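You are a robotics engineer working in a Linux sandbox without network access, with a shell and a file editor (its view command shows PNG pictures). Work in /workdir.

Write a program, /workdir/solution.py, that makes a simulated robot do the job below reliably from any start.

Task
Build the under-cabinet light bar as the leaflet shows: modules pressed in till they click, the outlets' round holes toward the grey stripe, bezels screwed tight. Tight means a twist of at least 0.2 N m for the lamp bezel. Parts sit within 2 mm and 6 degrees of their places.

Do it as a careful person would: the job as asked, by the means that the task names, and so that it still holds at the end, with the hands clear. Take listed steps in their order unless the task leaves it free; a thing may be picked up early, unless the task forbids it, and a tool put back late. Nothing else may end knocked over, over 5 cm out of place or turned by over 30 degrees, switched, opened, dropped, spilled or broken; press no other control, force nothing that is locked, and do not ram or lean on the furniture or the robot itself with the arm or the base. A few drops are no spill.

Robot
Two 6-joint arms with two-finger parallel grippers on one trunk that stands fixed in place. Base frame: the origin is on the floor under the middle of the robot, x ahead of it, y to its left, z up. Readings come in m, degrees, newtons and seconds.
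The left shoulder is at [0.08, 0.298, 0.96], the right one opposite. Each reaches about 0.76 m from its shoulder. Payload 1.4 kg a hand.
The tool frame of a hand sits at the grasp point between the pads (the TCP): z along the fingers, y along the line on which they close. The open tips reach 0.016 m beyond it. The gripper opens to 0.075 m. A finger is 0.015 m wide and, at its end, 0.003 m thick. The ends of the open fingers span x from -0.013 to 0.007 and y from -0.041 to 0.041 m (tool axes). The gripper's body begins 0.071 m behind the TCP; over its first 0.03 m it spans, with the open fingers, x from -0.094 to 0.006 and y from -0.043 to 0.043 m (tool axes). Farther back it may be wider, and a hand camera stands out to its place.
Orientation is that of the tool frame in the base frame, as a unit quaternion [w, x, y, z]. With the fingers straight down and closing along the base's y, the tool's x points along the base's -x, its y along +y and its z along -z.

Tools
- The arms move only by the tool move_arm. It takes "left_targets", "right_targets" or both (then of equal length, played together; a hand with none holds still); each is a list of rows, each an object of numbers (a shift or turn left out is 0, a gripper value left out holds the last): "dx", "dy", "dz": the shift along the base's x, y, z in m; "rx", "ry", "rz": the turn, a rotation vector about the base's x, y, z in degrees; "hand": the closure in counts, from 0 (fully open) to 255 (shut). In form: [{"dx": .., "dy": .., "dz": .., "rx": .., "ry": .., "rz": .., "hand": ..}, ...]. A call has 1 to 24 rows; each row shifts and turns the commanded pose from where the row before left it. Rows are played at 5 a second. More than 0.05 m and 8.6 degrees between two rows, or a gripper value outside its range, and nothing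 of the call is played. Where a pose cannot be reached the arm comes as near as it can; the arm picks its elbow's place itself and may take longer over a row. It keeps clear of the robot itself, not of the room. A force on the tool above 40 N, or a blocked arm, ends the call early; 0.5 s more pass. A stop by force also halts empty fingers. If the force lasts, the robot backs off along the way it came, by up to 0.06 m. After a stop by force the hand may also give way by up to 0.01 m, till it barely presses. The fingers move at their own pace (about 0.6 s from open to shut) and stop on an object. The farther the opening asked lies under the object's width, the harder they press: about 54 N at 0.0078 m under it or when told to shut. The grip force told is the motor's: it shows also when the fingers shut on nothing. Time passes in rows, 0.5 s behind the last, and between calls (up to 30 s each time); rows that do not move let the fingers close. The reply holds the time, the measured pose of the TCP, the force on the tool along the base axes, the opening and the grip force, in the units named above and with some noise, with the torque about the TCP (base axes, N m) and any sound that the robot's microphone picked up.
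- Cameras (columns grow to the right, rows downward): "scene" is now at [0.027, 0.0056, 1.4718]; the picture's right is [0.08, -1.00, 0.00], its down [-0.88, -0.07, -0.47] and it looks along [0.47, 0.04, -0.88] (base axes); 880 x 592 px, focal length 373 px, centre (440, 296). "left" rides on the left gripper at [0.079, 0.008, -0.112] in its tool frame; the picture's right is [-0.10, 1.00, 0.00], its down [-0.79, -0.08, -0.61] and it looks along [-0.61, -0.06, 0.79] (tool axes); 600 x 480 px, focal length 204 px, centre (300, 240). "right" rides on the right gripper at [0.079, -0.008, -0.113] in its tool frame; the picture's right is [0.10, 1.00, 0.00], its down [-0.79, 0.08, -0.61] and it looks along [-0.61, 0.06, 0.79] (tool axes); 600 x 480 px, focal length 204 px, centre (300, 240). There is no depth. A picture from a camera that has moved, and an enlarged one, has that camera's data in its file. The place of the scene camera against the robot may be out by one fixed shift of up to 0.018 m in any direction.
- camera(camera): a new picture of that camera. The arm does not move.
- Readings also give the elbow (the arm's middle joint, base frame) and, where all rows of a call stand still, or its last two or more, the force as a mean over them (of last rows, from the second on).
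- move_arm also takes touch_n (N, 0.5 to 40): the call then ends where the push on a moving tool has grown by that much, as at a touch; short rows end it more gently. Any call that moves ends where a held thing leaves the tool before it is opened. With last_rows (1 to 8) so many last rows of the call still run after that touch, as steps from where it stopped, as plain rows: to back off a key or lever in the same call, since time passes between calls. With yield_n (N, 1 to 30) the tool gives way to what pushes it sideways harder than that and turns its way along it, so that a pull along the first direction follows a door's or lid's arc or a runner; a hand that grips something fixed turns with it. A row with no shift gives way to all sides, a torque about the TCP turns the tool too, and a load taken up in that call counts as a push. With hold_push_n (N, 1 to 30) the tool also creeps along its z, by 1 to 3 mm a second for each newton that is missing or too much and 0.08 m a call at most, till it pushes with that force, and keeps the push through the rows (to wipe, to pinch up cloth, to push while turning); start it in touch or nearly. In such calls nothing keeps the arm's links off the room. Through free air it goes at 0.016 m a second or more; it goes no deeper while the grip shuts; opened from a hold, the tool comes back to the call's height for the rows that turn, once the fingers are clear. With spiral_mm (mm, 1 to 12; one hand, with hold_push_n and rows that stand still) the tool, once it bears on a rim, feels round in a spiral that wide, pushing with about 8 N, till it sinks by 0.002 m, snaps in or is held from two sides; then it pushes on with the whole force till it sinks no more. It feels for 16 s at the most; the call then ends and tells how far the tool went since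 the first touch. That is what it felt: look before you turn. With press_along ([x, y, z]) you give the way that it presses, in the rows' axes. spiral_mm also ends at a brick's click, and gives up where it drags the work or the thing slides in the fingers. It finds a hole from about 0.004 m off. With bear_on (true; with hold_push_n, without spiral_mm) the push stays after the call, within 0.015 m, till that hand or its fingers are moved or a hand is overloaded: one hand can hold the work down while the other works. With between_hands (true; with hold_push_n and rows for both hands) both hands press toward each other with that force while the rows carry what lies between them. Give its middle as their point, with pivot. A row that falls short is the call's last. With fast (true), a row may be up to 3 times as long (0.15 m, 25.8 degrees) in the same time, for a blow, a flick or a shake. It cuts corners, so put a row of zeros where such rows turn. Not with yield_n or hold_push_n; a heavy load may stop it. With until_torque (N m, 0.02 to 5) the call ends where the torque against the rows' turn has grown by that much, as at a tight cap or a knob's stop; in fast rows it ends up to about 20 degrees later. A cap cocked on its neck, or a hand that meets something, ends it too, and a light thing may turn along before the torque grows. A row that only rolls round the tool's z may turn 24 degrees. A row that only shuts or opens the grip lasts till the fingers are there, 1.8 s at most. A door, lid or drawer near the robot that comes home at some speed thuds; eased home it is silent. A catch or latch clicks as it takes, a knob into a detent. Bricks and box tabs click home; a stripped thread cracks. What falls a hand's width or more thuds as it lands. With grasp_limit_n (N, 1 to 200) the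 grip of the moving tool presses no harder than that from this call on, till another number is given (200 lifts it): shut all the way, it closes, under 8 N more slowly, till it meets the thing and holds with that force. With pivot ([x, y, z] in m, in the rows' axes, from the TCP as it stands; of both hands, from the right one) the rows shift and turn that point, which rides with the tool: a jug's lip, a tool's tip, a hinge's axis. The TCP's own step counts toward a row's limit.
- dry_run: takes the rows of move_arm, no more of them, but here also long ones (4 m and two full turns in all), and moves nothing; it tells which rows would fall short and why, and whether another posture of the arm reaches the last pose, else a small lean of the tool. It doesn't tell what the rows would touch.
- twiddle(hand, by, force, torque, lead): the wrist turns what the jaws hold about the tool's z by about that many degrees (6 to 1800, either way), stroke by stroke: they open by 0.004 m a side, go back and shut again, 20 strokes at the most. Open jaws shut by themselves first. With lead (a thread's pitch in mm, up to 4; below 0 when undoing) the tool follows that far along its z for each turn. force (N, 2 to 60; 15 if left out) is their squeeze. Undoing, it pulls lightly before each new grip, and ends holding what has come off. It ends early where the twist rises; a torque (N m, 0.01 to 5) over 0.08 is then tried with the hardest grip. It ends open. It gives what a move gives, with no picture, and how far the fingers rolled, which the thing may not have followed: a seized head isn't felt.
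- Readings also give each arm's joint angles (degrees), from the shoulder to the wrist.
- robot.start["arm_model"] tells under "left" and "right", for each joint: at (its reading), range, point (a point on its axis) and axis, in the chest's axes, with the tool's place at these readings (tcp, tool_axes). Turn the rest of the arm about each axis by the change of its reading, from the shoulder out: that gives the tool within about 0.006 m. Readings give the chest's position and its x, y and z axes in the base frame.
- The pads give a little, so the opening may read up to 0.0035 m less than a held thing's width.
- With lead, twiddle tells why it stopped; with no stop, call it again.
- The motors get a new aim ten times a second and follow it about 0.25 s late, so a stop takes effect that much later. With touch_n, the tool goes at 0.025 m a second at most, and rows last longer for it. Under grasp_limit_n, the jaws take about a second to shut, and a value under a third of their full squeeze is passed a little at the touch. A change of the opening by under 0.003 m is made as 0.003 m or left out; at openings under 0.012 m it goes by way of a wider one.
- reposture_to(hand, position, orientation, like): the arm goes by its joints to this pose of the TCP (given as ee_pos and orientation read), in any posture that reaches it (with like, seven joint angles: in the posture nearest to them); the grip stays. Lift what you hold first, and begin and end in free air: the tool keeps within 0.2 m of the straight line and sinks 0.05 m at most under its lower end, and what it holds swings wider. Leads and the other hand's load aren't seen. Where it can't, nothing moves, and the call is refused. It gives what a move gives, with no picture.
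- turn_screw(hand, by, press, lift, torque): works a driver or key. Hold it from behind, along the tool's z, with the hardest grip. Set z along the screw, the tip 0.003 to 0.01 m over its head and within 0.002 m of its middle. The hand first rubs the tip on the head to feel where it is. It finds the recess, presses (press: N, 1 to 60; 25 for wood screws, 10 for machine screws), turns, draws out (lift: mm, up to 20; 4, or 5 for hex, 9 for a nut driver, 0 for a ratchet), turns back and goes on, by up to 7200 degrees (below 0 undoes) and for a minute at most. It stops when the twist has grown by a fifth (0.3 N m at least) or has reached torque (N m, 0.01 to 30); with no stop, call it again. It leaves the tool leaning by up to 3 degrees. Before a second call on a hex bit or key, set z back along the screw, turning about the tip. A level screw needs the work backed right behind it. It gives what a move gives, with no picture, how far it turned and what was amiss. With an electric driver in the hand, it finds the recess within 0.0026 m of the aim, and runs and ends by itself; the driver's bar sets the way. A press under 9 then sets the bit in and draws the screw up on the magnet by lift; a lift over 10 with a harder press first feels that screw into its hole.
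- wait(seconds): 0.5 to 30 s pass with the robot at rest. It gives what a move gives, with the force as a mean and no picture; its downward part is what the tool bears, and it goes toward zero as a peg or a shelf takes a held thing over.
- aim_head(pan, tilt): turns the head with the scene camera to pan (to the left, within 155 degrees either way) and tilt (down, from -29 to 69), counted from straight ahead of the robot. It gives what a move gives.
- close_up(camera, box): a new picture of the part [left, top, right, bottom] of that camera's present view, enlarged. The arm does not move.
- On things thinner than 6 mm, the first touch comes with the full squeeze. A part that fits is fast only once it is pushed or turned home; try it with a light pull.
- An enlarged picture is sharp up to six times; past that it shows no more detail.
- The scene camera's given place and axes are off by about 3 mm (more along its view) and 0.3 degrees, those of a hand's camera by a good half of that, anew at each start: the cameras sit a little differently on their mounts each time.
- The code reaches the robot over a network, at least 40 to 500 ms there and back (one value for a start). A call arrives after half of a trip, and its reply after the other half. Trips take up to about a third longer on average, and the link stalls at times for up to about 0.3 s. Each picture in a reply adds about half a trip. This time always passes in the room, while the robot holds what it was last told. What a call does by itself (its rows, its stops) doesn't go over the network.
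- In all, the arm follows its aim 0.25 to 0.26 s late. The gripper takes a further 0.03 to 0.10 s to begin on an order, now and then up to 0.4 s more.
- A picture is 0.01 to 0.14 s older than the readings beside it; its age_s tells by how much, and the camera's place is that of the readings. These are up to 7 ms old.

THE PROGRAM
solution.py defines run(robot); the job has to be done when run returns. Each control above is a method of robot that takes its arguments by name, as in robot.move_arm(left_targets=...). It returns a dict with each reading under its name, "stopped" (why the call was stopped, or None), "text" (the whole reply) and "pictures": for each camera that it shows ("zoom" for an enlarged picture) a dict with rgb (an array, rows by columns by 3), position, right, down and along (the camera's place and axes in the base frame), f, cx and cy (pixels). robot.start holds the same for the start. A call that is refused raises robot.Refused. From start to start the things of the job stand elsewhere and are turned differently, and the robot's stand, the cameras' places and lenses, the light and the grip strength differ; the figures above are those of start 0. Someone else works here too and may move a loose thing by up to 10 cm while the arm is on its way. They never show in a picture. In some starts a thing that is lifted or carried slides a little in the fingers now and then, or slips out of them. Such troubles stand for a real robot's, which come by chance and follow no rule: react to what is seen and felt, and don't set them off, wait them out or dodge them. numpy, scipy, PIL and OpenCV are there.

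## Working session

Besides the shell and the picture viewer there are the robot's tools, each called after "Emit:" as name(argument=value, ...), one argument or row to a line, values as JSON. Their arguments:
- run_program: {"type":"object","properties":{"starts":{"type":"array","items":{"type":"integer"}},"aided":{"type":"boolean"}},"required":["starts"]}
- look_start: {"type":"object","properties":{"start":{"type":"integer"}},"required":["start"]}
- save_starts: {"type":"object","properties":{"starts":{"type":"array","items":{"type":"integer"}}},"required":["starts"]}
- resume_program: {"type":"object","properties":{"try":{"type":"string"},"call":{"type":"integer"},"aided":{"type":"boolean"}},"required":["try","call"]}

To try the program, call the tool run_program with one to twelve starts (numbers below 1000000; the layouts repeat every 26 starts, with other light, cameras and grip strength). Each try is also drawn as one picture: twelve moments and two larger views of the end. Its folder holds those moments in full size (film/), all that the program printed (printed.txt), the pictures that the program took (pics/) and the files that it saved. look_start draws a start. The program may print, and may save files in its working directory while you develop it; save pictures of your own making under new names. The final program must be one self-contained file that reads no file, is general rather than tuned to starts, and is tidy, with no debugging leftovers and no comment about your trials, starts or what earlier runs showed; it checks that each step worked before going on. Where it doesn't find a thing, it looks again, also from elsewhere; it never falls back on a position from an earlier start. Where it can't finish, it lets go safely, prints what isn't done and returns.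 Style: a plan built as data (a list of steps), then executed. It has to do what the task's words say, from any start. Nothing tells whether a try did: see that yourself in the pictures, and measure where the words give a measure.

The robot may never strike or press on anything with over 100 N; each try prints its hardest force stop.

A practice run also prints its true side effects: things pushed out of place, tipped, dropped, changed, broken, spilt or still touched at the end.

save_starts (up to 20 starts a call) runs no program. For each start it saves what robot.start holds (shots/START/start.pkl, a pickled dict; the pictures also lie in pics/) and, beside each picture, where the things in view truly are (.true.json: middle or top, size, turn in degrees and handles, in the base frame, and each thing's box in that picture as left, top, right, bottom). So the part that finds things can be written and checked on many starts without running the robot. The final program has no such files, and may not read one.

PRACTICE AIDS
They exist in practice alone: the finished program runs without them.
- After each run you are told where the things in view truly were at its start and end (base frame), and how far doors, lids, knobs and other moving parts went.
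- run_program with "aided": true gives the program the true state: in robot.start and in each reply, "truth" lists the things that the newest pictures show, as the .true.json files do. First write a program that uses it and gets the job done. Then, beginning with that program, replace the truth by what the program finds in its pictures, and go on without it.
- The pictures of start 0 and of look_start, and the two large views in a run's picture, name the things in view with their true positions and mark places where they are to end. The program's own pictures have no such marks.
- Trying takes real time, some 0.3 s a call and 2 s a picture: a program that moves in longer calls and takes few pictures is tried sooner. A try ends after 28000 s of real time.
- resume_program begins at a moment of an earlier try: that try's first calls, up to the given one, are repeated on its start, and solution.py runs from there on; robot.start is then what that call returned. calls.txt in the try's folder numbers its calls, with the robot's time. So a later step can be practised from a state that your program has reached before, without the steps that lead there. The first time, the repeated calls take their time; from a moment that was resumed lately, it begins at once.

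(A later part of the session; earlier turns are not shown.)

```bash
cd /workdir && cat src/g_*.py src/h_*.py
```

```text
# ---------------------------------------------------------------- choosing grasps

GRID = 2 * MM
GRID_CORNER, GRID_SIZE = np.array([-0.1, -0.8]), (520, 800)
PLATFORM_X, PLATFORM_Z = 0.17, 0.905
TIP = np.array([7, 0, 15.5]) * MM
PINCH_HEIGHT = {"lamp": 9, "reflector": 3.5, "lens": 5, "bezel": 22, "outlet": 24, "usb": 24, "switch": 24,
                "cover": 20}
LOWEST_PINCH = {"lamp": 6, **dict.fromkeys(MODULES, 20.5)}
OPENING = {"lamp": 54, "reflector": 54, "lens": 54, "bezel": 72, "outlet": 56, "usb": 56, "switch": 56, "cover": 36}
SYMMETRY = {"lamp": 36, "reflector": 36, "lens": 36, "bezel": 36, "outlet": 1, "usb": 2, "switch": 2, "cover": 1}
TILTS = np.arange(-12, 61, 3.0)
LEAN = 7.0
NOWHERE, DETOUR = 1000.0, 7.0

# In mm over its seat, a part enters at height, comes to rest at floor and counts as in from inside on.
# It is tipped about an edge at reach from its middle, and dipped in so far back.
Entry = collections.namedtuple("Entry", "height floor inside reach back")
ENTRIES = {"cover": Entry(24, 12, 16, -20, 3.5), "lamp": Entry(5.8, 0, 5, 19, 3.5),
           "reflector": Entry(4.1, 0, 2.4, -9, 2.5), "lens": Entry(5, 0, 5.5, 0, 0), "bezel": Entry(36, 6, 8.5, 0, 0),
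           **dict.fromkeys(MODULES, Entry(21.2, 0, 4, 22, 5))}
Step = collections.namedtuple("Step", "name kind seat place secure base", defaults=[None])
Grasp = collections.namedtuple("Grasp", "cost side opening heading tilt bank")


def finger_points(gap):
    half = gap / MM / 2
    outline = [(7.2, 15.5, 2.8), (1, 15.5, 2.8), (-6, 15.5, 2.8), (7.4, 8, 4.3), (-11, 8, 4.3), (7.5, -2, 6),
               (-19, -2, 6), (7.6, -12, 8), (-26, -12, 8), (8, -26, 14), (-36, -26, 14), (8, -42, 21), (-48, -42, 21),
               (8.5, -60, 29), (-60, -60, 29)]
    return np.array([(x, side * (half + y), z) for side in (-1, 1) for x, z, thick in outline
                     for y in (0, thick)]) * MM


def body_points(side):
    """The gripper's body, the camera and its boom in the tool frame."""
    view, up = np.array([-0.61, 0, 0.79]), np.array([0.79, 0, 0.61])
    camera = np.array([79, 8 if side == "left" else -8, -112]) - 12 * view
    cube = [camera + a * view + b * up + (0, c, 0) for a, b, c in itertools.product((-13, 0, 13), repeat=3)]
    boom = np.linspace(camera + 6 * up, (0, 0, -150), 6)
    body = list(itertools.product((-94, -45, 9), (-48, -24, 0, 24, 48), (-71, -101)))
    return np.vstack([cube, boom, body]) * MM


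def reach_cost(side, poses):
    q, spare = solve(side, poses[:, :3, :3], poses[:, :3, 3])
    slack = np.minimum(q - JOINT_LOW, JOINT_HIGH - q)[:, [0, 1, 3, 4, 5]].min(1)
    return (NOWHERE * ((spare < 7 * MM) | (slack < 7)) + np.interp(spare / MM, (7, 10, 16, 26), (7, 2.5, 0.8, 0))
            + np.clip(1 - slack / 25, 0, 1) * 2 + (q[:, 5] / 100) ** 2)


class Room:
    """The height of everything on the table, to keep the hands off it."""

    def __init__(self, clutter, things):
        x, y = GRID_CORNER[:, None, None] + GRID * np.indices(GRID_SIZE)
        pixels = np.dstack([AREA_Y[1] - y, AREA_X[1] - x]).astype(np.float32) * MAP_SCALE
        self.top = cv2.remap(clutter, pixels, None, cv2.INTER_NEAREST, borderMode=cv2.BORDER_REPLICATE)
        self.top += np.float32(TABLE_Z)
        self.top[x < PLATFORM_X] = PLATFORM_Z
        hulls = [apply(pose, hull) for shape, pose in things for hull in shape.hulls]
        for hull in sorted(hulls, key=lambda corners: corners[:, 2].max()):
            outline = cv2.convexHull(np.rint(16 * (hull[:, 1::-1] - GRID_CORNER[::-1]) / GRID).astype(np.int32))
            cv2.fillConvexPoly(self.top, outline, float(hull[:, 2].max()), shift=4)
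        self._widened = {}

    def height(self, points, margin):
        """The greatest height within the margin (mm) round each point."""
        if margin not in self._widened:
            disc = cv2.getStructuringElement(cv2.MORPH_ELLIPSE, (2 * round(margin * MM / GRID) + 1,) * 2)
            self._widened[margin] = cv2.dilate(self.top, disc)
        cells = np.clip(np.rint((points[..., :2] - GRID_CORNER) / GRID).astype(int), 0, np.array(GRID_SIZE) - 1)
        return self._widened[margin][cells[..., 0], cells[..., 1]]

    def headroom(self, poses, points, margin):
        """For each tool pose, how far the lowest of its points stays above things."""
        world = points @ poses[:, :3, :3].transpose(0, 2, 1) + poses[:, None, :3, 3]
        return (world[..., 2] - self.height(world, margin)).min(1)

    def cost(self, side, poses, gap):
        """How awkward tool poses are: by reach, joint limits and nearness to things."""
        cost = reach_cost(side, poses)
        within = cost < NOWHERE
        poses, fingers, body = poses[within], finger_points(gap), body_points(side)
        tight = self.headroom(poses, body, 6) / MM
        near = NOWHERE * ((tight < 2) | (self.headroom(poses, fingers, 0) < 1 * MM))
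        near += np.clip(1 - tight / 15, 0, 1) * 4 + np.clip(1 - self.headroom(poses, body, 20) / 0.02, 0, 1) * 1.5
        for margin, price in ((2, 3), (4, 1), (8, 0.5)):
            near += price * (self.headroom(poses, fingers, margin) < 0)
        cost[within] += near
        return cost

    def open_spots(self, bar, count):
        """Places before the housing with the most bare table round them."""
        room = ndimage.distance_transform_edt(self.top < TABLE_Z + 1 * MM) * GRID
        x, y = GRID_CORNER[:, None, None] + GRID * np.indices(GRID_SIZE)
        worth = np.minimum(room, 0.075) - 0.08 * np.hypot(x - 0.39, y)
        worth[(x < 0.29) | (x > bar[0, 3]) | (abs(y - bar[1, 3]) > 0.26) | (room < 0.036)] = -1
        spots = []
        while len(spots) < count and worth.max() > -1:
            best = np.unravel_index(worth.argmax(), worth.shape)
            spots.append((x[best], y[best], room[best]))
            worth[np.hypot(x - x[best], y - y[best]) < 0.035] = -1
        return spots


def tipped(pivot, toward, angle):
    """The motion that tips things about a point so that their side in that direction goes down."""
    rotation = rot(np.cross((0, 0, 1), toward) * angle * DEG)
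    return frame(pivot - rotation @ pivot, rotation)


def width_of(kind, heading):
    """A part's width between fingers whose heading is given in the part's axes."""
    if kind in ROUND:
        return (56 if kind == "bezel" else 38.5) * MM
    if kind == "cover":
        return 15.5 * MM
    return (35 if abs(wrap(heading, 180)) < 45 else 42) * MM


def skew_of(kind, heading):
    """By how much the fingers are turned against a part's faces."""
    return 0 * heading if kind in ROUND else wrap(heading, 180 if kind == "cover" else 90)


def grasp_pose(kind, heading, tilt, bank=0.0):
    """The tool's pose in a part's axes."""
    rotation = attitude(heading, tilt, bank)
    short = 7 * np.clip(1 - tilt / 45, 0.1, 1)
    height = PINCH_HEIGHT[kind] + (0.3 * max(0, tilt - 35) if kind == "bezel" else 0)
    return frame(turn(2, heading) @ (-short * MM, 0, height * MM) - rotation @ TIP, rotation)


@functools.lru_cache(None)
def square_grasps(kind):
    """Headings, tilts and tool poses of the grasps that leave a part as it stands."""
    step = 10 if kind in ROUND else 180 if kind == "cover" else 90
    angles = np.array(list(itertools.product(np.arange(0.0, 360, step), TILTS)))
    return angles, np.array([grasp_pose(kind, *pair) for pair in angles])


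@functools.lru_cache(None)
def skewed_grasps(kind):
    """Grasps that reach farther but twist or tilt the part, with what that costs."""
    steepest = {"cover": 35, "reflector": 10, "lens": 10}.get(kind, 15)
    angles = np.array([(heading, tilt, bank) for heading in np.arange(0, 360, 7.5) for tilt in TILTS[TILTS > 15]
                       for bank in np.linspace(-steepest, steepest, 11) if abs(skew_of(kind, heading)) < 55])
    poses = np.array([grasp_pose(kind, *three) for three in angles])
    fingers = finger_points(OPENING[kind] * MM if kind in ROUND else OPEN)
    fingers = np.vstack([fingers, (fingers[:-2] + fingers[2:])[fingers[:-2, 1] * fingers[2:, 1] > 0] / 2])
    up = np.array([turn(2, heading) @ turn(0, bank)[:, 2] for heading, _, bank in angles])
    points = fingers @ poses[:, :3, :3].transpose(0, 2, 1) + poses[:, None, :3, 3]
    depth = np.max([SHAPES[kind].depth(points + back * MM * up[:, None]).max(1) for back in (0, 8, 16, 24)], 0)
    twist, tilt = (35, 14) if kind == "cover" else (22, 7)
    price = 1 + (skew_of(kind, angles[:, 0]) / twist) ** 2 + (angles[:, 2] / tilt) ** 2
    free = depth < -3 * MM
    return angles[free], poses[free], (price + np.clip(depth / MM + 6, 0, None))[free]


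def mount_costs(room, side, step, bar, poses):
    """How awkward it is to fit a step's part with the tool at these poses in the part's axes."""
    seat = raised(bar @ step.seat, 13 * MM if step.kind == "cover" else 0)
    width = 42 * MM if step.kind in MODULES else width_of(step.kind, 0)
    cost = room.cost(side, seat @ poses, width + (0 if step.kind in MODULES else 6 * MM))
    entry = ENTRIES[step.kind]
    hover = raised(bar @ step.seat, (entry.height + 10) * MM)
    hover = tipped(hover[:3, 3], outward(side, seat), LEAN * np.sign(entry.reach)) @ hover
    cost = np.maximum(cost, reach_cost(side, hover @ poses))
    tilt = np.arccos(-poses[:, 2, 2].clip(-1, 1)) / DEG
    return cost + ((tilt - 12) / 18) ** 2 + NOWHERE * (tilt > 46)


def direct_costs(room, step, bar):
    """For each arm and square grasp, the cost of fitting the part in the best of its equal turns."""
    _, poses = square_grasps(step.kind)
    folds = SYMMETRY[step.kind]
    return {side: np.tile(mount_costs(room, side, step, bar, poses).reshape(folds, -1).min(0), folds)
            for side in SIDES}


def choose_grasp(room, kind, pose, onward):
    """The best grasp of a part; onward gives what fitting it would cost from each square grasp."""
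    angles, poses = square_grasps(kind)
    openings = [(OPENING[kind] * MM, 0), ((OPENING[kind] - 7) * MM, 2.5)]
    found, easiest = [], NOWHERE
    for side, (opening, narrow) in itertools.product(SIDES, openings):
        cost = room.cost(side, pose @ poses, opening) + narrow
        easiest = min(easiest, cost.min())
        cost += np.minimum(onward[side], DETOUR + (angles[:, 1] / 30) ** 2)
        found.append(Grasp(cost.min(), side, opening, *angles[cost.argmin()], 0.0))
    if easiest > 4:
        angles, poses, price = skewed_grasps(kind)
        for side, (opening, narrow) in itertools.product(SIDES, openings if kind in ROUND else [(OPEN, 0)]):
            cost = room.cost(side, pose @ poses, opening) + narrow + price + DETOUR + (angles[:, 1] / 30) ** 2
            found.append(Grasp(cost.min(), side, opening, *angles[cost.argmin()]))
    return min(found)


def choose_spot(room, bar, side, kind, held, onward):
    """Where and how turned to set a held part down, so that it can be taken up and fitted."""
    _, poses = square_grasps(kind)
    usable = {arm: onward[arm] < NOWHERE for arm in SIDES}
    yaws = np.arange(0, 360, 10)
    best = (3 * NOWHERE, None)
    for x, y, free in room.open_spots(bar, 14):
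        places = np.array([upright(x, y, TABLE_Z, yaw) for yaw in yaws])
        cost = room.cost(side, places @ inverse(held), OPENING[kind] * MM) * 1.0
        cost += np.clip((0.065 if kind == "cover" else 0.05) - free, 0, 1) * 150
        corners = np.vstack(SHAPES[kind].hulls)
        cost += 2 * NOWHERE * (room.headroom(places, corners, 6) < -1 * MM)
        again = None
        for k in np.argsort(cost):
            if cost[k] >= best[0]:
                break
            if again is None or kind not in ROUND:
                again = min((room.cost(arm, places[k] @ poses[usable[arm]], OPENING[kind] * MM)
                             + onward[arm][usable[arm]]).min(initial=40) for arm in SIDES)
            if cost[k] + again < best[0]:
                best = (cost[k] + again, places[k])
    return best


def choose_drag(room, kind, pose):
    """Cost, arm, pose of the shut fingers on a far part's top, and the shift that brings the part nearer."""
    corners = np.vstack(SHAPES[kind].hulls)
    radius = np.ptp(corners[corners[:, 2] > height_of(kind) - 0.1 * MM, :2], axis=0).min() / 2
    options = []
    for side, beyond in itertools.product(SIDES, (1.2, 0.8, 0.4, 0)):
        away = outward(side, pose)
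        rotations = [attitude(heading_of(away) + turned, tilt, bank) for turned in range(-60, 61, 6)
                     for tilt in range(24, 61, 4) for bank in range(-66, 67, 6)]
        touch = pose[:3, 3] + beyond * radius * away + (0, 0, height_of(kind))
        poses = np.array([frame(touch - rotation @ TIP, rotation) for rotation in rotations])
        costs = room.cost(side, poses, 0) + 6 * (1.2 - beyond)
        for turned, length in itertools.product((0, -25, 25, -50, 50), (0.035, 0.02)):
            shift = turn(2, turned) @ away * -length
            places = np.array([shifted(pose, shift * share) for share in (0.5, 1)])
            blocked = room.headroom(places, corners, 8).min() < -1 * MM
            cost = room.cost(side, shifted(poses[costs.argmin()], shift)[None], 0)[0] + NOWHERE * blocked
            options.append((costs.min() + cost + abs(turned) / 10 - 200 * length, side, poses[costs.argmin()], shift))
    return min(options, key=lambda option: option[0])


def choose_stroke(room, side, kind, place, opening):
    """Headings, clockwise, and the tilt for the longest easy stroke round a part."""
    headings = heading_of(outward(side, place)) - yaw_of(place) + np.arange(90, -91, -6)
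    options = []
    for tilt in np.arange(0, 43, 3):
        poses = np.array([place @ grasp_pose(kind, heading, tilt) for heading in headings])
        costs = room.cost(side, poses, opening)
        for count in range(5, 19):
            worst = np.lib.stride_tricks.sliding_window_view(costs, count).max(1)
            first = worst.argmin()
            options.append((worst[first] + 70 / count + (tilt / 25) ** 2, tilt, first, count))
    _, tilt, first, count = min(options)
    return headings[first:first + count], tilt
# ---------------------------------------------------------------- keeping track of the table

CALIBRATION_VIEWS = [(0.45, 0.16, 0.88, -10, 15), (0.56, 0.16, 0.88, -20, 38), (0.50, 0.18, 0.87, 40, 15),
                     (0.47, 0.20, 0.87, -85, 20), (0.36, 0.17, 0.87, -30, 25), (0.46, 0.16, 0.86, -20, 0)]
HIGH_VIEWS = [(0.46, 0.17, 0.96, -15, 0), (0.36, 0.17, 0.96, -15, -15), (0.60, 0.2, 0.95, -8, 22)]
HEAD_AIMS = [(0, 56), (10, 50), (-10, 62)]
TILES = list(itertools.product([(0.5, 0.84), (0.18, 0.53)], [(0.15, 0.58), (-0.2, 0.2), (-0.58, -0.15)]))
NUDGED = (1.5, 1.5, 0.3)
FOUND, CLEAR, HOUSING_FOUND = 0.42, 0.62, 0.56
CLEARANCE, UNSEEN = 28 * MM, 25 * MM


def mirrored(side, x, y, z, heading, tilt):
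    """A tool pose that is given for the left arm, for either arm."""
    sign = 1 if side == "left" else -1
    return frame((x, y * sign, z), attitude(heading * sign, tilt))


class Bench:
    """Knows what lies where, and moves the hands about above it."""

    def __init__(self, robot):
        self.robot, self.tracker = robot, Tracker()
        self.arms = {side: Arm(robot, self.tracker, side) for side in SIDES}
        self.arm, self.calibrated = self.arms[SIDES[0]], False
        self.needed, self.parts, self.missed = collections.Counter(), [], []
        self.clutter, self.leaflet = None, None

    def room(self, without=None, more=()):
        loose = [(SHAPES[part.kind], part.pose) for part in self.parts if part is not without]
        return Room(self.clutter, [(self.tracker.built, self.tracker.bar()), (LEAFLET, self.leaflet), *loose, *more])

    def calibrate(self):
        """Finds the housing and uses it to learn the arms' and cameras' errors."""
        tracker, arms = self.tracker, list(self.arms.values())
        move_both(*arms, *(arm.sweep(PARK_JOINTS[arm.side]) for arm in arms))
        for pan, tilt in HEAD_AIMS:
            self.robot.aim_head(pan=pan, tilt=tilt)
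            picture = self.head_picture()
            tracker.place_bar(find_bar(overhead([picture], picture.read), BAR), (30, 30, 5))
            if tracker.fit([picture], "bar", 6) >= 0.5:
                break
        else:
            raise Trouble("the housing isn't to be seen")
        fitted = collections.Counter()
        for view in CALIBRATION_VIEWS:
            move_both(*arms, *(arm.sweep(arm.wanted(mirrored(arm.side, *view))) for arm in arms))
            for arm in arms:
                span, rolls = [(40, np.arange(-8, 9, 2)), (25, np.arange(-6, 7, 2)), (20, (0,)), (10, (0,))][
                    min(3, fitted[arm.side])]
                fitted[arm.side] += tracker.fit([arm.picture()], "bar", span, rolls, least=0.6) >= 0.6
        move_both(*arms, *(arm.sweep(PARK_JOINTS[arm.side]) for arm in arms))
        log("calibrated", dict(fitted), tracker.state[BAR_STATE], tracker.state[SCENE_STATE])  #D
        if min(fitted[side] for side in SIDES) < 3:
            tracker.reset()
            raise Trouble("the hand cameras don't make out the housing")
        self.calibrated = True

    def head_picture(self):
        return Picture("scene", self.robot.camera(camera="scene")["pictures"]["scene"])

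    def head_view(self):
        """The table as the head sees it, in detail. The housing's place is brought up to date."""
        tracker, whole = self.tracker, self.head_picture()
        pictures, eye = [whole], tracker.camera(whole)
        for xs, ys in TILES:
            corners = whole.project(apply(inverse(eye), list(itertools.product(xs, ys, (TABLE_Z, BAR_Z)))))
            low, high = (np.clip(corner, 0, whole.size).round() for corner in (corners.min(0), corners.max(0)))
            pictures.append(Picture("scene", enlarge(self.robot, "scene", low, high)))
        view, fresh = overhead(pictures, eye), tracker.twin()
        fresh.place_bar(find_bar(view, tracker.built, round(yaw_of(tracker.bar()))), (8, 8, 1.5))
        tracker.loosen(BAR_STATE, (3, 3, 0.7))
        shares = fresh.fit(pictures, "bar", 14), tracker.fit(pictures, "bar", 14)
        log("head: bar %.2f %.2f" % shares, fresh.state[BAR_STATE], tracker.state[BAR_STATE])  #D
        if shares[0] > shares[1] + 0.03:
            tracker.state, tracker.cov = fresh.state, fresh.cov
        if tracker.built is BAR:
            tracker.state[BAR_STATE][2] = yaw_by_stripe(view, tracker.bar())
        return view

    def hand_views(self):
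        """Stretches of the table as the hand cameras see them from high up."""
        for view, side in itertools.product(HIGH_VIEWS, SIDES):
            arm = self.call_up(side)
            self.travel(arm, mirrored(side, *view))
            whole = arm.picture()
            self.tracker.fit([whole], "bar", 14, least=0.7)
            boxes = [(whole.size * (left, 0), whole.size * (left + 0.5, 0.5)) for left in (0.05, 0.45)]
            yield overhead([Picture(side, enlarge(self.robot, side, *box)) for box in boxes], self.tracker.camera(whole))

    def misses(self, part):
        """How often such a part was sought in vain at this place."""
        return sum(kind == part.kind and norm(place - part.pose[:2, 3]) < 10 * MM for kind, place in self.missed)

    def lacking(self):
        return self.needed - collections.Counter(part.kind for part in self.parts if self.misses(part) < 2)

    def note_parts(self, found):
        """Adds the new ones among the parts found, as far as they are needed."""
        known = self.parts + [part for part in found
                              if all(norm(part.pose[:2, 3] - other.pose[:2, 3]) > 30 * MM for other in self.parts)]
        known.sort(key=self.misses)
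        self.parts = [part for kind, count in self.needed.items()
                      for part in [other for other in known if other.kind == kind][:count]]
        log("survey", len(found), *["%s(%d,%d)%s" % (p.kind, *p.pose[:2, 3] * 1000, "" if p.sure else "?") for p in self.parts])  #D

    def survey(self):
        """Looks for all parts that are still to be fitted: with the head, and if need be with the hands."""
        for arm in self.arms.values():
            self.park(arm)
        self.tracker.forget()
        view = self.head_view()
        found = find_parts(view, self.tracker.bar())
        self.parts = [part for part in self.parts if not part.standing]
        self.note_parts(found)
        self.clutter, self.leaflet = find_clutter(view, self.tracker.bar(), found), find_leaflet(view, self.tracker.bar())
        keep(view.rgb, "survey")  #D
        views = self.hand_views()
        while self.lacking() and (view := next(views, None)):
            keep(view.rgb, "survey")  #D
            self.note_parts(find_parts(view, self.tracker.bar()))

    def travel(self, arm, goal):
        """Goes up as far as is needed to clear things, across, and straight down to the goal."""
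        tracker, room, start = self.tracker, self.room(), arm.pose()
        if norm((goal - start)[:2, 3]) > 60 * MM:
            room.top = room.top.clip(TABLE_Z + UNSEEN)
        points, loaded = [finger_points(arm.gap), body_points(arm.side)], tracker.holder == arm.side
        if loaded:
            points += [apply(tracker.part(), hull) for hull in tracker.shape.hulls]
        for level in np.arange(min(start[2, 3], goal[2, 3], 0.96), 0.97, 0.012):
            ends = raised(start, max(0, level - start[2, 3])), raised(goal, max(8 * MM, level - goal[2, 3]))
            way = np.linspace(*(joints(arm.side, pose, LEAST_BEND) for pose in ends), 60)
            if room.headroom(np.array([forward(arm.side, q) for q in way]), np.vstack(points), 12).min() > CLEARANCE:
                break
        if level > start[2, 3] + 2 * MM:
            arm.go(ends[0], 15 * MM, rest=2)
        arm.follow(arm.sweep(arm.wanted(ends[1]), arm.wanted(ends[0]), pace=0.5 if loaded else 0.8), rest=2)
        arm.follow(arm.line(goal, ends[1], 10 * MM))

    def park(self, arm):
        if abs(arm.q - PARK_JOINTS[arm.side]).max() > 8:
            self.travel(arm, forward(arm.side, PARK_JOINTS[arm.side]))

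    def call_up(self, side):
        """One arm, with the other one out of its way."""
        self.park(self.arms[SIDES[side == SIDES[0]]])
        self.arm = self.arms[side]
        return self.arm

    def look(self, arm, span, wide=False, rolls=(0,)):
        """Fits the followed part, and in a wide look the housing too.

        Returns the enlarged picture and the shares of the part's and the housing's edges that were found.
        """
        tracker, housing = self.tracker, 0.0
        pictures = [arm.picture()] if wide else []
        corners = np.vstack(tracker.shape.hulls)
        middle = apply(tracker.seen(arm.view(), "part"), corners.mean(0))
        pictures.append(arm.picture(middle, 0.05 if wide else np.ptp(corners, axis=0).max() / 2 + (10 + span) * MM))
        if wide:
            housing = tracker.fit(pictures, "bar", 8, least=0.7)
        if 0.05 < housing < 0.7:
            tracker.loosen(BAR_STATE, (4, 4, 1))
            housing = tracker.fit(pictures, "bar", 22, (-4, -2, 0, 2, 4), least=HOUSING_FOUND)
        share = tracker.fit(pictures[-1:], "part", span, rolls, least=FOUND)
        shown(tracker, pictures, share, housing, wide)  #D
        return pictures[-1], share, housing

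    def viewpoints(self, place, axis=None):
        """Arms and poses that show a place from several sides; an axis is one to look along."""
        room, options = self.room(), []
        for side, back in itertools.product(SIDES, (0.0, 0.05, 0.1)):
            away = outward(side, place)
            angles = list(itertools.product(heading_of(away) + np.arange(-75, 76, 15), (5, 20, 35)))
            poses = np.array([frame(place[:3, 3] - back * away + (0, 0, 0.09), attitude(*pair)) for pair in angles])
            rays = unit(place[:3, 3] - (poses @ self.tracker.mounts[side])[:, :3, 3])
            costs = room.cost(side, poses, OPEN) + 20 * back - (0 if axis is None else 8 * abs(rays @ axis))
            options += [(cost, side, pose, ray) for cost, pose, ray in zip(costs, poses, rays) if cost < 20]
        options.sort(key=lambda option: option[0])
        while options:
            _, side, pose, ray = options[0]
            yield side, pose
            options = [option for option in options if option[3] @ ray < 0.9]
```

```bash
cd /workdir && cat src/i_*.py src/k_*.py
```

```text
# ---------------------------------------------------------------- taking up and setting down

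GRIP = {"cover": 40, "reflector": 25, "lens": 25, "bezel": 25}
FULL_GRIP = 200


def squeezed(kind, held):
    """Where a part ends up in the tool frame once the pads have squared and centred it."""
    closing = held[1, :3] * (1, 1, 0)
    if kind not in ROUND:
        closing[0 if kind == "cover" else abs(closing[:2]).argmin()] = 0
    swing = np.cross(held[:3, :3] @ unit(closing), (0, 1, 0))
    rotation = rot(unit(swing) * math.asin(min(1.0, norm(swing)))) @ held[:3, :3]
    pinch = np.array([0, 0, PINCH_HEIGHT[kind] + 4]) * MM
    return frame(apply(held, pinch) * (1, 0, 1) - rotation @ pinch, rotation)


class Handler(Bench):
    """Takes parts up and sets them down."""

    def __init__(self, robot):
        super().__init__(robot)
        self.held, self.held_gap = None, 0.0

    def sight(self, arm, part):
        """Finds a loose part exactly. Tells whether it lies as was thought."""
        rolls = (0,) if part.kind in ROUND else (-6, -3, 0, 3, 6)
        picture, share, _ = self.look(arm, 14, wide=True, rolls=rolls)
        if share < FOUND:
            self.missed.append((part.kind, part.pose[:2, 3]))
            if not part.standing:
                self.parts.remove(part)
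            raise Trouble(f"the {part.kind} isn't where it was")
        pose = self.tracker.part()
        sense = facing(part.kind, picture, self.tracker.seen(picture, "part"))
        log("  sighted", part.kind, rel(inverse(part.pose) @ pose), "facing %.2f" % sense)  #D
        moved, part.pose = norm(pose[:3, 3] - part.pose[:3, 3]), pose
        return part.weigh(sense) and part.sure and moved < 10 * MM

    def watch(self, part):
        unrest = (0.1, 0, 0) if part.standing else (3, 4, 4)
        self.tracker.follow(SHAPES[part.kind], part.pose, (6, 6, *unrest, 0 if part.kind in ROUND else 5))

    def inspect(self, part):
        """Looks at a part from close by till it is clear which way it faces."""
        axis = part.pose[:3, 1] if part.kind == "cover" else None
        for side, pose in itertools.islice(self.viewpoints(part.pose, axis), 4):
            arm = self.call_up(side)
            arm.spread(OPEN)
            self.travel(arm, pose)
            self.watch(part)
            self.sight(arm, part)
            if part.sure:
                return
        raise Trouble(f"it isn't clear which way the {part.kind} faces")

    def take(self, part, grasp):
        """Takes up a part. Returns the arm, or nothing if the part turned out to lie otherwise."""
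        arm, tracker, kind = self.call_up(grasp.side), self.tracker, part.kind
        hold = grasp_pose(kind, grasp.heading, grasp.tilt, grasp.bank)
        away = turn(2, grasp.heading) @ turn(0, grasp.bank)[:, 2]
        top = height_of(kind) - PINCH_HEIGHT[kind] * MM
        square = not (grasp.bank or skew_of(kind, grasp.heading))

        def tool(up):
            return tracker.part() @ shifted(hold, up * away)

        self.watch(part)
        arm.spread(grasp.opening)
        self.travel(arm, tool(top + 22 * MM))
        if not self.sight(arm, part):
            return None
        self.settle(arm, tool(top + 6 * MM), (4, 2.5, 5))
        arm.go(tool(0), 5 * MM)
        if self.look(arm, 3)[1] < FOUND:
            raise Trouble(f"the {kind} isn't between the fingers")
        self.settle(arm, tool(0), (3, 3.5, 1.7))
        if not square:
            arm.shut(6)
        arm.shut(GRIP.get(kind, FULL_GRIP))
        log("  shut", "%.1f" % (arm.gap * 1000))  #D
        if not -4.5 * MM < arm.gap - width_of(kind, grasp.heading) < 2 * MM:
            raise Trouble(f"the fingers didn't get hold of the {kind}")
        spread = (1.5, 1.5, 1.5, 1.5, 1.5, 1.5) if square else (6, 4, 4, 4, 8, 4)
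        tracker.follow(SHAPES[kind], squeezed(kind, inverse(arm.pose()) @ tracker.part()), spread, arm.side)
        self.parts.remove(part)
        self.held, self.held_gap = part, arm.gap
        arm.rise(25 * MM)
        self.check_hold(arm, 4 if square else 12)
        return arm

    def settle(self, arm, pose, within):
        """Comes down on a pose till the tool is so near (mm): along the heading, the closing line and upward."""
        axes = np.array([np.cross(pose[:3, 1], (0, 0, 1)), pose[:3, 1], (0, 0, 1)])
        for tries in range(7):
            miss = axes @ (arm.pose() - pose)[:3, 3] / MM
            log("  settle", miss)  #D
            if (abs(miss) < np.array(within) * (1 + 0.2 * max(0, tries - 1))).all():
                return
            if miss[2] < -0.7 * within[2]:
                arm.go(raised(pose, 8 * MM), 6 * MM, rest=1)
            arm.go(pose, 6 * MM)
        raise Trouble(f"the {arm.side} hand doesn't come to rest where it should")

    def find_held(self, arm, span=4):
        """Finds how the part lies in the fingers now, and tells whether that worked."""
        if self.look(arm, span)[1] >= 0.55:
            return True
        self.tracker.loosen(PART_STATE, (5, 5, 5, 6, 6, 6))
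        return self.look(arm, 14, rolls=(-10, 0, 10))[1] >= FOUND

    def check_hold(self, arm, span=4):
        if arm.gap < self.held_gap - 5 * MM or not self.find_held(arm, span):
            raise Trouble(f"the {self.held.kind} isn't in the fingers as it should be")

    def tool_for(self, pose):
        """The tool's pose that gives the held part this one."""
        return pose @ inverse(self.tracker.part())

    def release(self, arm, by=9 * MM):
        """Lets go; the tracker goes on following the part."""
        tracker = self.tracker
        arm.relax()
        pose = arm.pose() @ tracker.part()
        arm.spread(min(OPEN, arm.gap + by))
        tracker.follow(tracker.shape, pose, (1.5, 1.5, 1.5, 2, 2, 2))
        self.held = None

    def set_down(self, arm, place):
        part, tracker = self.held, self.tracker
        self.travel(arm, self.tool_for(raised(place, 16 * MM)))
        tracker.loosen(PART_STATE, np.ones(6))
        self.find_held(arm)
        arm.go(self.tool_for(raised(place, 3 * MM)), 4 * MM, rest=1)
        arm.bear([(self.tool_for(place), force * DOWN) for force in (1, 2, 3)], tracker.part()[:3, 3], rest=2)
        self.release(arm, OPENING[part.kind] * MM - arm.gap)
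        part.pose = upright(*tracker.part()[:2, 3], TABLE_Z, yaw_of(tracker.part()))
        log("  set down", rel(inverse(place) @ tracker.part()))  #D
        self.parts.append(part)
        arm.rise(height_of(part.kind) - (PINCH_HEIGHT[part.kind] - 15) * MM)

    def put_by(self, arm, step):
        """Sets the held part down where it can be taken up well for its step."""
        room, bar = self.room(), self.tracker.bar()
        cost, place = choose_spot(room, bar, arm.side, step.kind, self.tracker.part(), direct_costs(room, step, bar))
        if cost >= NOWHERE:
            raise Trouble(f"there is no room to set the {step.kind} down")
        self.set_down(arm, place)

    def choose(self, step):
        """The part that suits a step best, and the grasp for it."""
        bar, options = self.tracker.bar(), []
        for part in self.parts:
            if part.kind == step.kind:
                room = self.room(without=part)
                grasp = choose_grasp(room, part.kind, part.pose, direct_costs(room, step, bar))
                options.append((grasp.cost - 6 * part.pose[1, 3], part, grasp))
        if not options:
            raise Trouble(f"no {step.kind} was found")
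        _, part, grasp = min(options, key=lambda option: option[0])
        log("choose", part.kind, rel(part.pose)[[0, 1, 5]], grasp.side, np.array([grasp.cost, grasp.opening * 1000, *grasp[3:]]))  #D
        return part, grasp

    def draw_nearer(self, part):
        """Lays the shut fingers on a part that can't be grasped where it is, and draws it toward the robot."""
        cost, side, touch, shift = choose_drag(self.room(without=part), part.kind, part.pose)
        log("drag", side, "%.1f" % cost, rel(touch), shift * 1000)  #D
        if cost >= NOWHERE / 2:
            raise Trouble(f"the {part.kind} is out of reach")
        arm, place = self.call_up(side), part.pose[:3, 3]
        arm.spread(0)
        self.watch(part)
        self.travel(arm, raised(touch, 25 * MM))
        self.sight(arm, part)
        touch = shifted(touch, self.tracker.part()[:3, 3] - place)
        self.settle(arm, raised(touch, 8 * MM), (4, 3, 5))
        arm.go(touch, 3 * MM, rest=0)
        arm.bear([(raised(touch, -2 * MM), force * DOWN) for force in (1, 2, 3)], TIP, rest=2)
        log("  touch", (arm.pose() - touch)[:3, 3] * 1000)  #D
        way = arm.line(shifted(touch, shift + 2 * MM * DOWN), step=3 * MM)
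        arm.play(arm.rows(way, TIP, 3.5 * DOWN + 1.5 * unit(shift)) + [{}] * 2)
        log("  drawn", (arm.pose() - touch)[:3, 3] * 1000)  #D
        arm.relax()
        arm.rise(35 * MM)
        self.survey()

    def gather(self, steps):
        """Brings forward those parts that could later be reached only close over loosely stacked ones."""
        bar, anyhow = self.tracker.bar(), dict.fromkeys(SIDES, 0)
        for part in [part for part in self.parts if part.pose[0, 3] > bar[0, 3] and not part.set_downs]:
            now, later = (choose_grasp(room, part.kind, part.pose, anyhow)
                          for room in (self.room(part), self.room(part, [(STACKS, bar)])))
            if now.cost >= NOWHERE:
                self.draw_nearer(part)
                return self.gather(steps)
            if later.cost > now.cost + 2.5:
                log("gather", part.kind, rel(part.pose)[:2], now.cost, later.cost)  #D
                arm = self.take(part, now)
                if arm is not None:
                    self.put_by(arm, next(step for step in reversed(steps) if step.kind == part.kind))
        return None

    def fetch(self, step):
        """Gets a part into a hand such that it can be fitted. Returns the arm and the seat, turned to suit."""
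        for _ in range(8):
            part, grasp = self.choose(step)
            if not part.sure:
                self.inspect(part)
                continue
            if grasp.cost >= NOWHERE:
                self.draw_nearer(part)
                continue
            arm = self.take(part, grasp)
            if arm is None:
                continue
            folds = SYMMETRY[step.kind]
            turns = np.array([upright(0, 0, 0, 360 * k / folds) for k in range(folds)])
            poses = turns @ inverse(self.tracker.part())
            costs = mount_costs(self.room(), arm.side, step, self.tracker.bar(), poses)
            log("  mount cost %.1f" % costs.min(), "held", rel(inverse(grasp_pose(step.kind, grasp.heading - skew_of(step.kind, grasp.heading), grasp.tilt)) @ inverse(self.tracker.part())))  #D
            allowed = DETOUR + (grasp.tilt / 30) ** 2 + 1 + 3 * part.set_downs
            deep = apply(inverse(self.tracker.part()), TIP)[2] < LOWEST_PINCH.get(step.kind, 0) * MM
            if costs.min() < allowed and not (deep or grasp.bank or skew_of(step.kind, grasp.heading)):
                return arm, step.seat @ turns[costs.argmin()]
            self.put_by(arm, step)
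            part.set_downs += 1
        raise Trouble(f"no good hold on the {step.kind} was found")
# ---------------------------------------------------------------- the job

MOST_TROUBLES = 9


class Builder(Fitter):
    """Carries out the plan's steps, and picks up again after whatever goes wrong."""

    def __init__(self, robot, plan):
        super().__init__(robot)
        self.plan, self.step = plan, plan[0]
        self.done, self.placed = set(), {}
        self.troubles, self.doubts = collections.Counter(), collections.Counter()
        self.informed = False

    def open_steps(self):
        return [step for step in self.plan if step.name not in self.done]

    def done_steps(self, but=None):
        return [step for step in self.plan if step.name in self.done and step is not but]

    def take_stock(self):
        self.tracker.built = assembled(self.done_steps())
        self.needed = collections.Counter(step.kind for step in self.open_steps() if step.name not in self.placed)

    def build(self):
        while steps := self.open_steps():
            try:
                if not self.informed:
                    self.regain()
                self.carry_out(steps[0])
                ckpt(self, len(self.done))  #D
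            except (Trouble, self.robot.Refused) as trouble:
                print(f"{steps[0].name}: {trouble}")
                self.informed = False
                self.troubles[steps[0].name] += 1
                if isinstance(trouble, Astray):
                    self.give_up_seat()
                ckpt(self, "t%d" % sum(self.troubles.values()))  #D
                if self.troubles[steps[0].name] >= MOST_TROUBLES:
                    return

    def carry_out(self, step):
        log("=====", step.name)  #D
        self.step = step
        if step.name in self.placed:
            self.return_to(step)
        else:
            for arm in self.arms.values():
                arm.clicks = 0
            if step.kind == "reflector":
                self.gather(self.plan)
            arm, seat = self.fetch(step)
            if step.base:
                self.check_base(arm, seat, step.base)
            step.place(self, arm, step.kind, seat)
            self.placed[step.name] = seat
        step.secure(self, self.arm, step.kind, self.placed[step.name])
        del self.placed[step.name]
        self.done.add(step.name)
        self.tracker.forget()
        self.take_stock()

    def check_base(self, arm, seat, base):
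        """Takes up the step beneath again, if its part doesn't seem to lie as it was left."""
        if self.doubts[base.name] < 2 and not self.still_lies(arm, seat, base, self.done_steps(but=base)):
            self.doubts[base.name] += 1
            self.done.remove(base.name)
            self.placed[base.name] = base.seat
            raise Trouble(f"the {base.name} needs another look")

    def return_to(self, step):
        """Makes sure that a part that was left in its seat is still there."""
        seat, inside = self.placed[step.name], ENTRIES[step.kind].inside
        side, pose = next(self.viewpoints(self.tracker.bar() @ seat))
        arm = self.call_up(side)
        arm.spread(OPEN)
        self.travel(arm, pose)
        play = (2, 2, inside / 2 + 1, 4, 4, 2)
        if step.kind not in LOOSE and not self.inspect_seat(arm, step.kind, seat, play, inside + 0.5, inside / 3):
            raise Astray(f"the {step.kind} lies askew")

    def give_up_seat(self):
        """The part is to be taken up again from where it lies."""
        if self.tracker.holder == "bar":
            self.parts.append(Part(self.step.kind, self.tracker.bar() @ self.tracker.part()))
        del self.placed[self.step.name]

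    def free_hand(self):
        """Lets go of whatever is held where it can't fall, and lifts the hand clear."""
        arm, step = self.arm, self.step
        arm.note(self.robot.wait(seconds=1))
        if self.held and arm.gap < self.held_gap - 5 * MM:
            log("LOST", self.held.kind, rel(arm.pose() @ self.tracker.part()))  #D
            if self.held.kind == step.kind and norm(self.offset(arm, step.seat)[:2, 3]) < 25 * MM:
                self.placed[step.name] = step.seat
            self.held = None
            self.tracker.forget()
        if self.held and self.held.kind == step.kind and self.within(arm, step.seat, ENTRIES[step.kind].inside, 4):
            self.placed[step.name] = step.seat
            self.release(arm)
        elif self.held:
            self.put_by(arm, next(other for other in [step, *self.plan] if other.kind == self.held.kind))
        else:
            arm.spread(min(OPEN, arm.gap + 8 * MM))
        if arm.pose()[2, 3] < BAR_Z + 0.07:
            arm.rise(30 * MM)

    def regain(self):
        """Frees the hands and finds out anew where everything is."""
        self.free_hand()
        self.take_stock()
        if not self.calibrated:
            self.calibrate()
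        self.survey()
        self.informed = True
        if not self.done and not self.troubles: ckpt(self, 0)  #D

    def withdraw(self):
        """Leaves both hands empty and clear of the work."""
        for _ in range(3):
            try:
                self.free_hand()
                if self.calibrated:
                    self.park(self.arm)
                return
            except (Trouble, self.robot.Refused) as trouble:
                print(f"withdrawing: {trouble}")


def make_plan():
    """The leaflet's steps. Seats are in the housing's axes: x away from the grey stripe, y to the left."""
    def seat(y, z, yaw=0):
        return upright(0, y * MM, z * MM, yaw)

    cover, click = (Fitter.slide_on, Fitter.push_flush), (Fitter.press_in, Fitter.click_home)
    plan = [Step("left end cover", "cover", seat(222.75, -30), *cover),
            Step("right end cover", "cover", seat(-222.75, -30, 180), *cover)]
    modules = [("first outlet", "outlet"), ("second outlet", "outlet"), ("USB module", "usb"), ("switch", "switch")]
    plan += [Step(name, kind, seat(y, -21.2, 180), *click) for (name, kind), y in zip(modules, POCKETS)]
    for kind, z, *how in (("lamp", 0, *click), ("reflector", 16.5, Fitter.lay_in, Fitter.check_lying),
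                          ("lens", 23, Fitter.lay_on, Fitter.check_lying),
                          ("bezel", 0, Fitter.put_over, Fitter.screw_tight)):
        bases = plan[-3:] if plan[-1].kind in LOOSE else [None] * 3
        plan += [Step(f"{where} {kind}", kind, seat(y, z), *how, base)
                 for where, y, base in zip(("left", "middle", "right"), SOCKETS, bases)]
    return plan


def run(robot):
    builder = Builder(robot, make_plan())
    builder.build()
    builder.withdraw()
    left = [step.name for step in builder.open_steps()]
    print(f"Not done: {', '.join(left)}." if left else "The light bar is built.")
```

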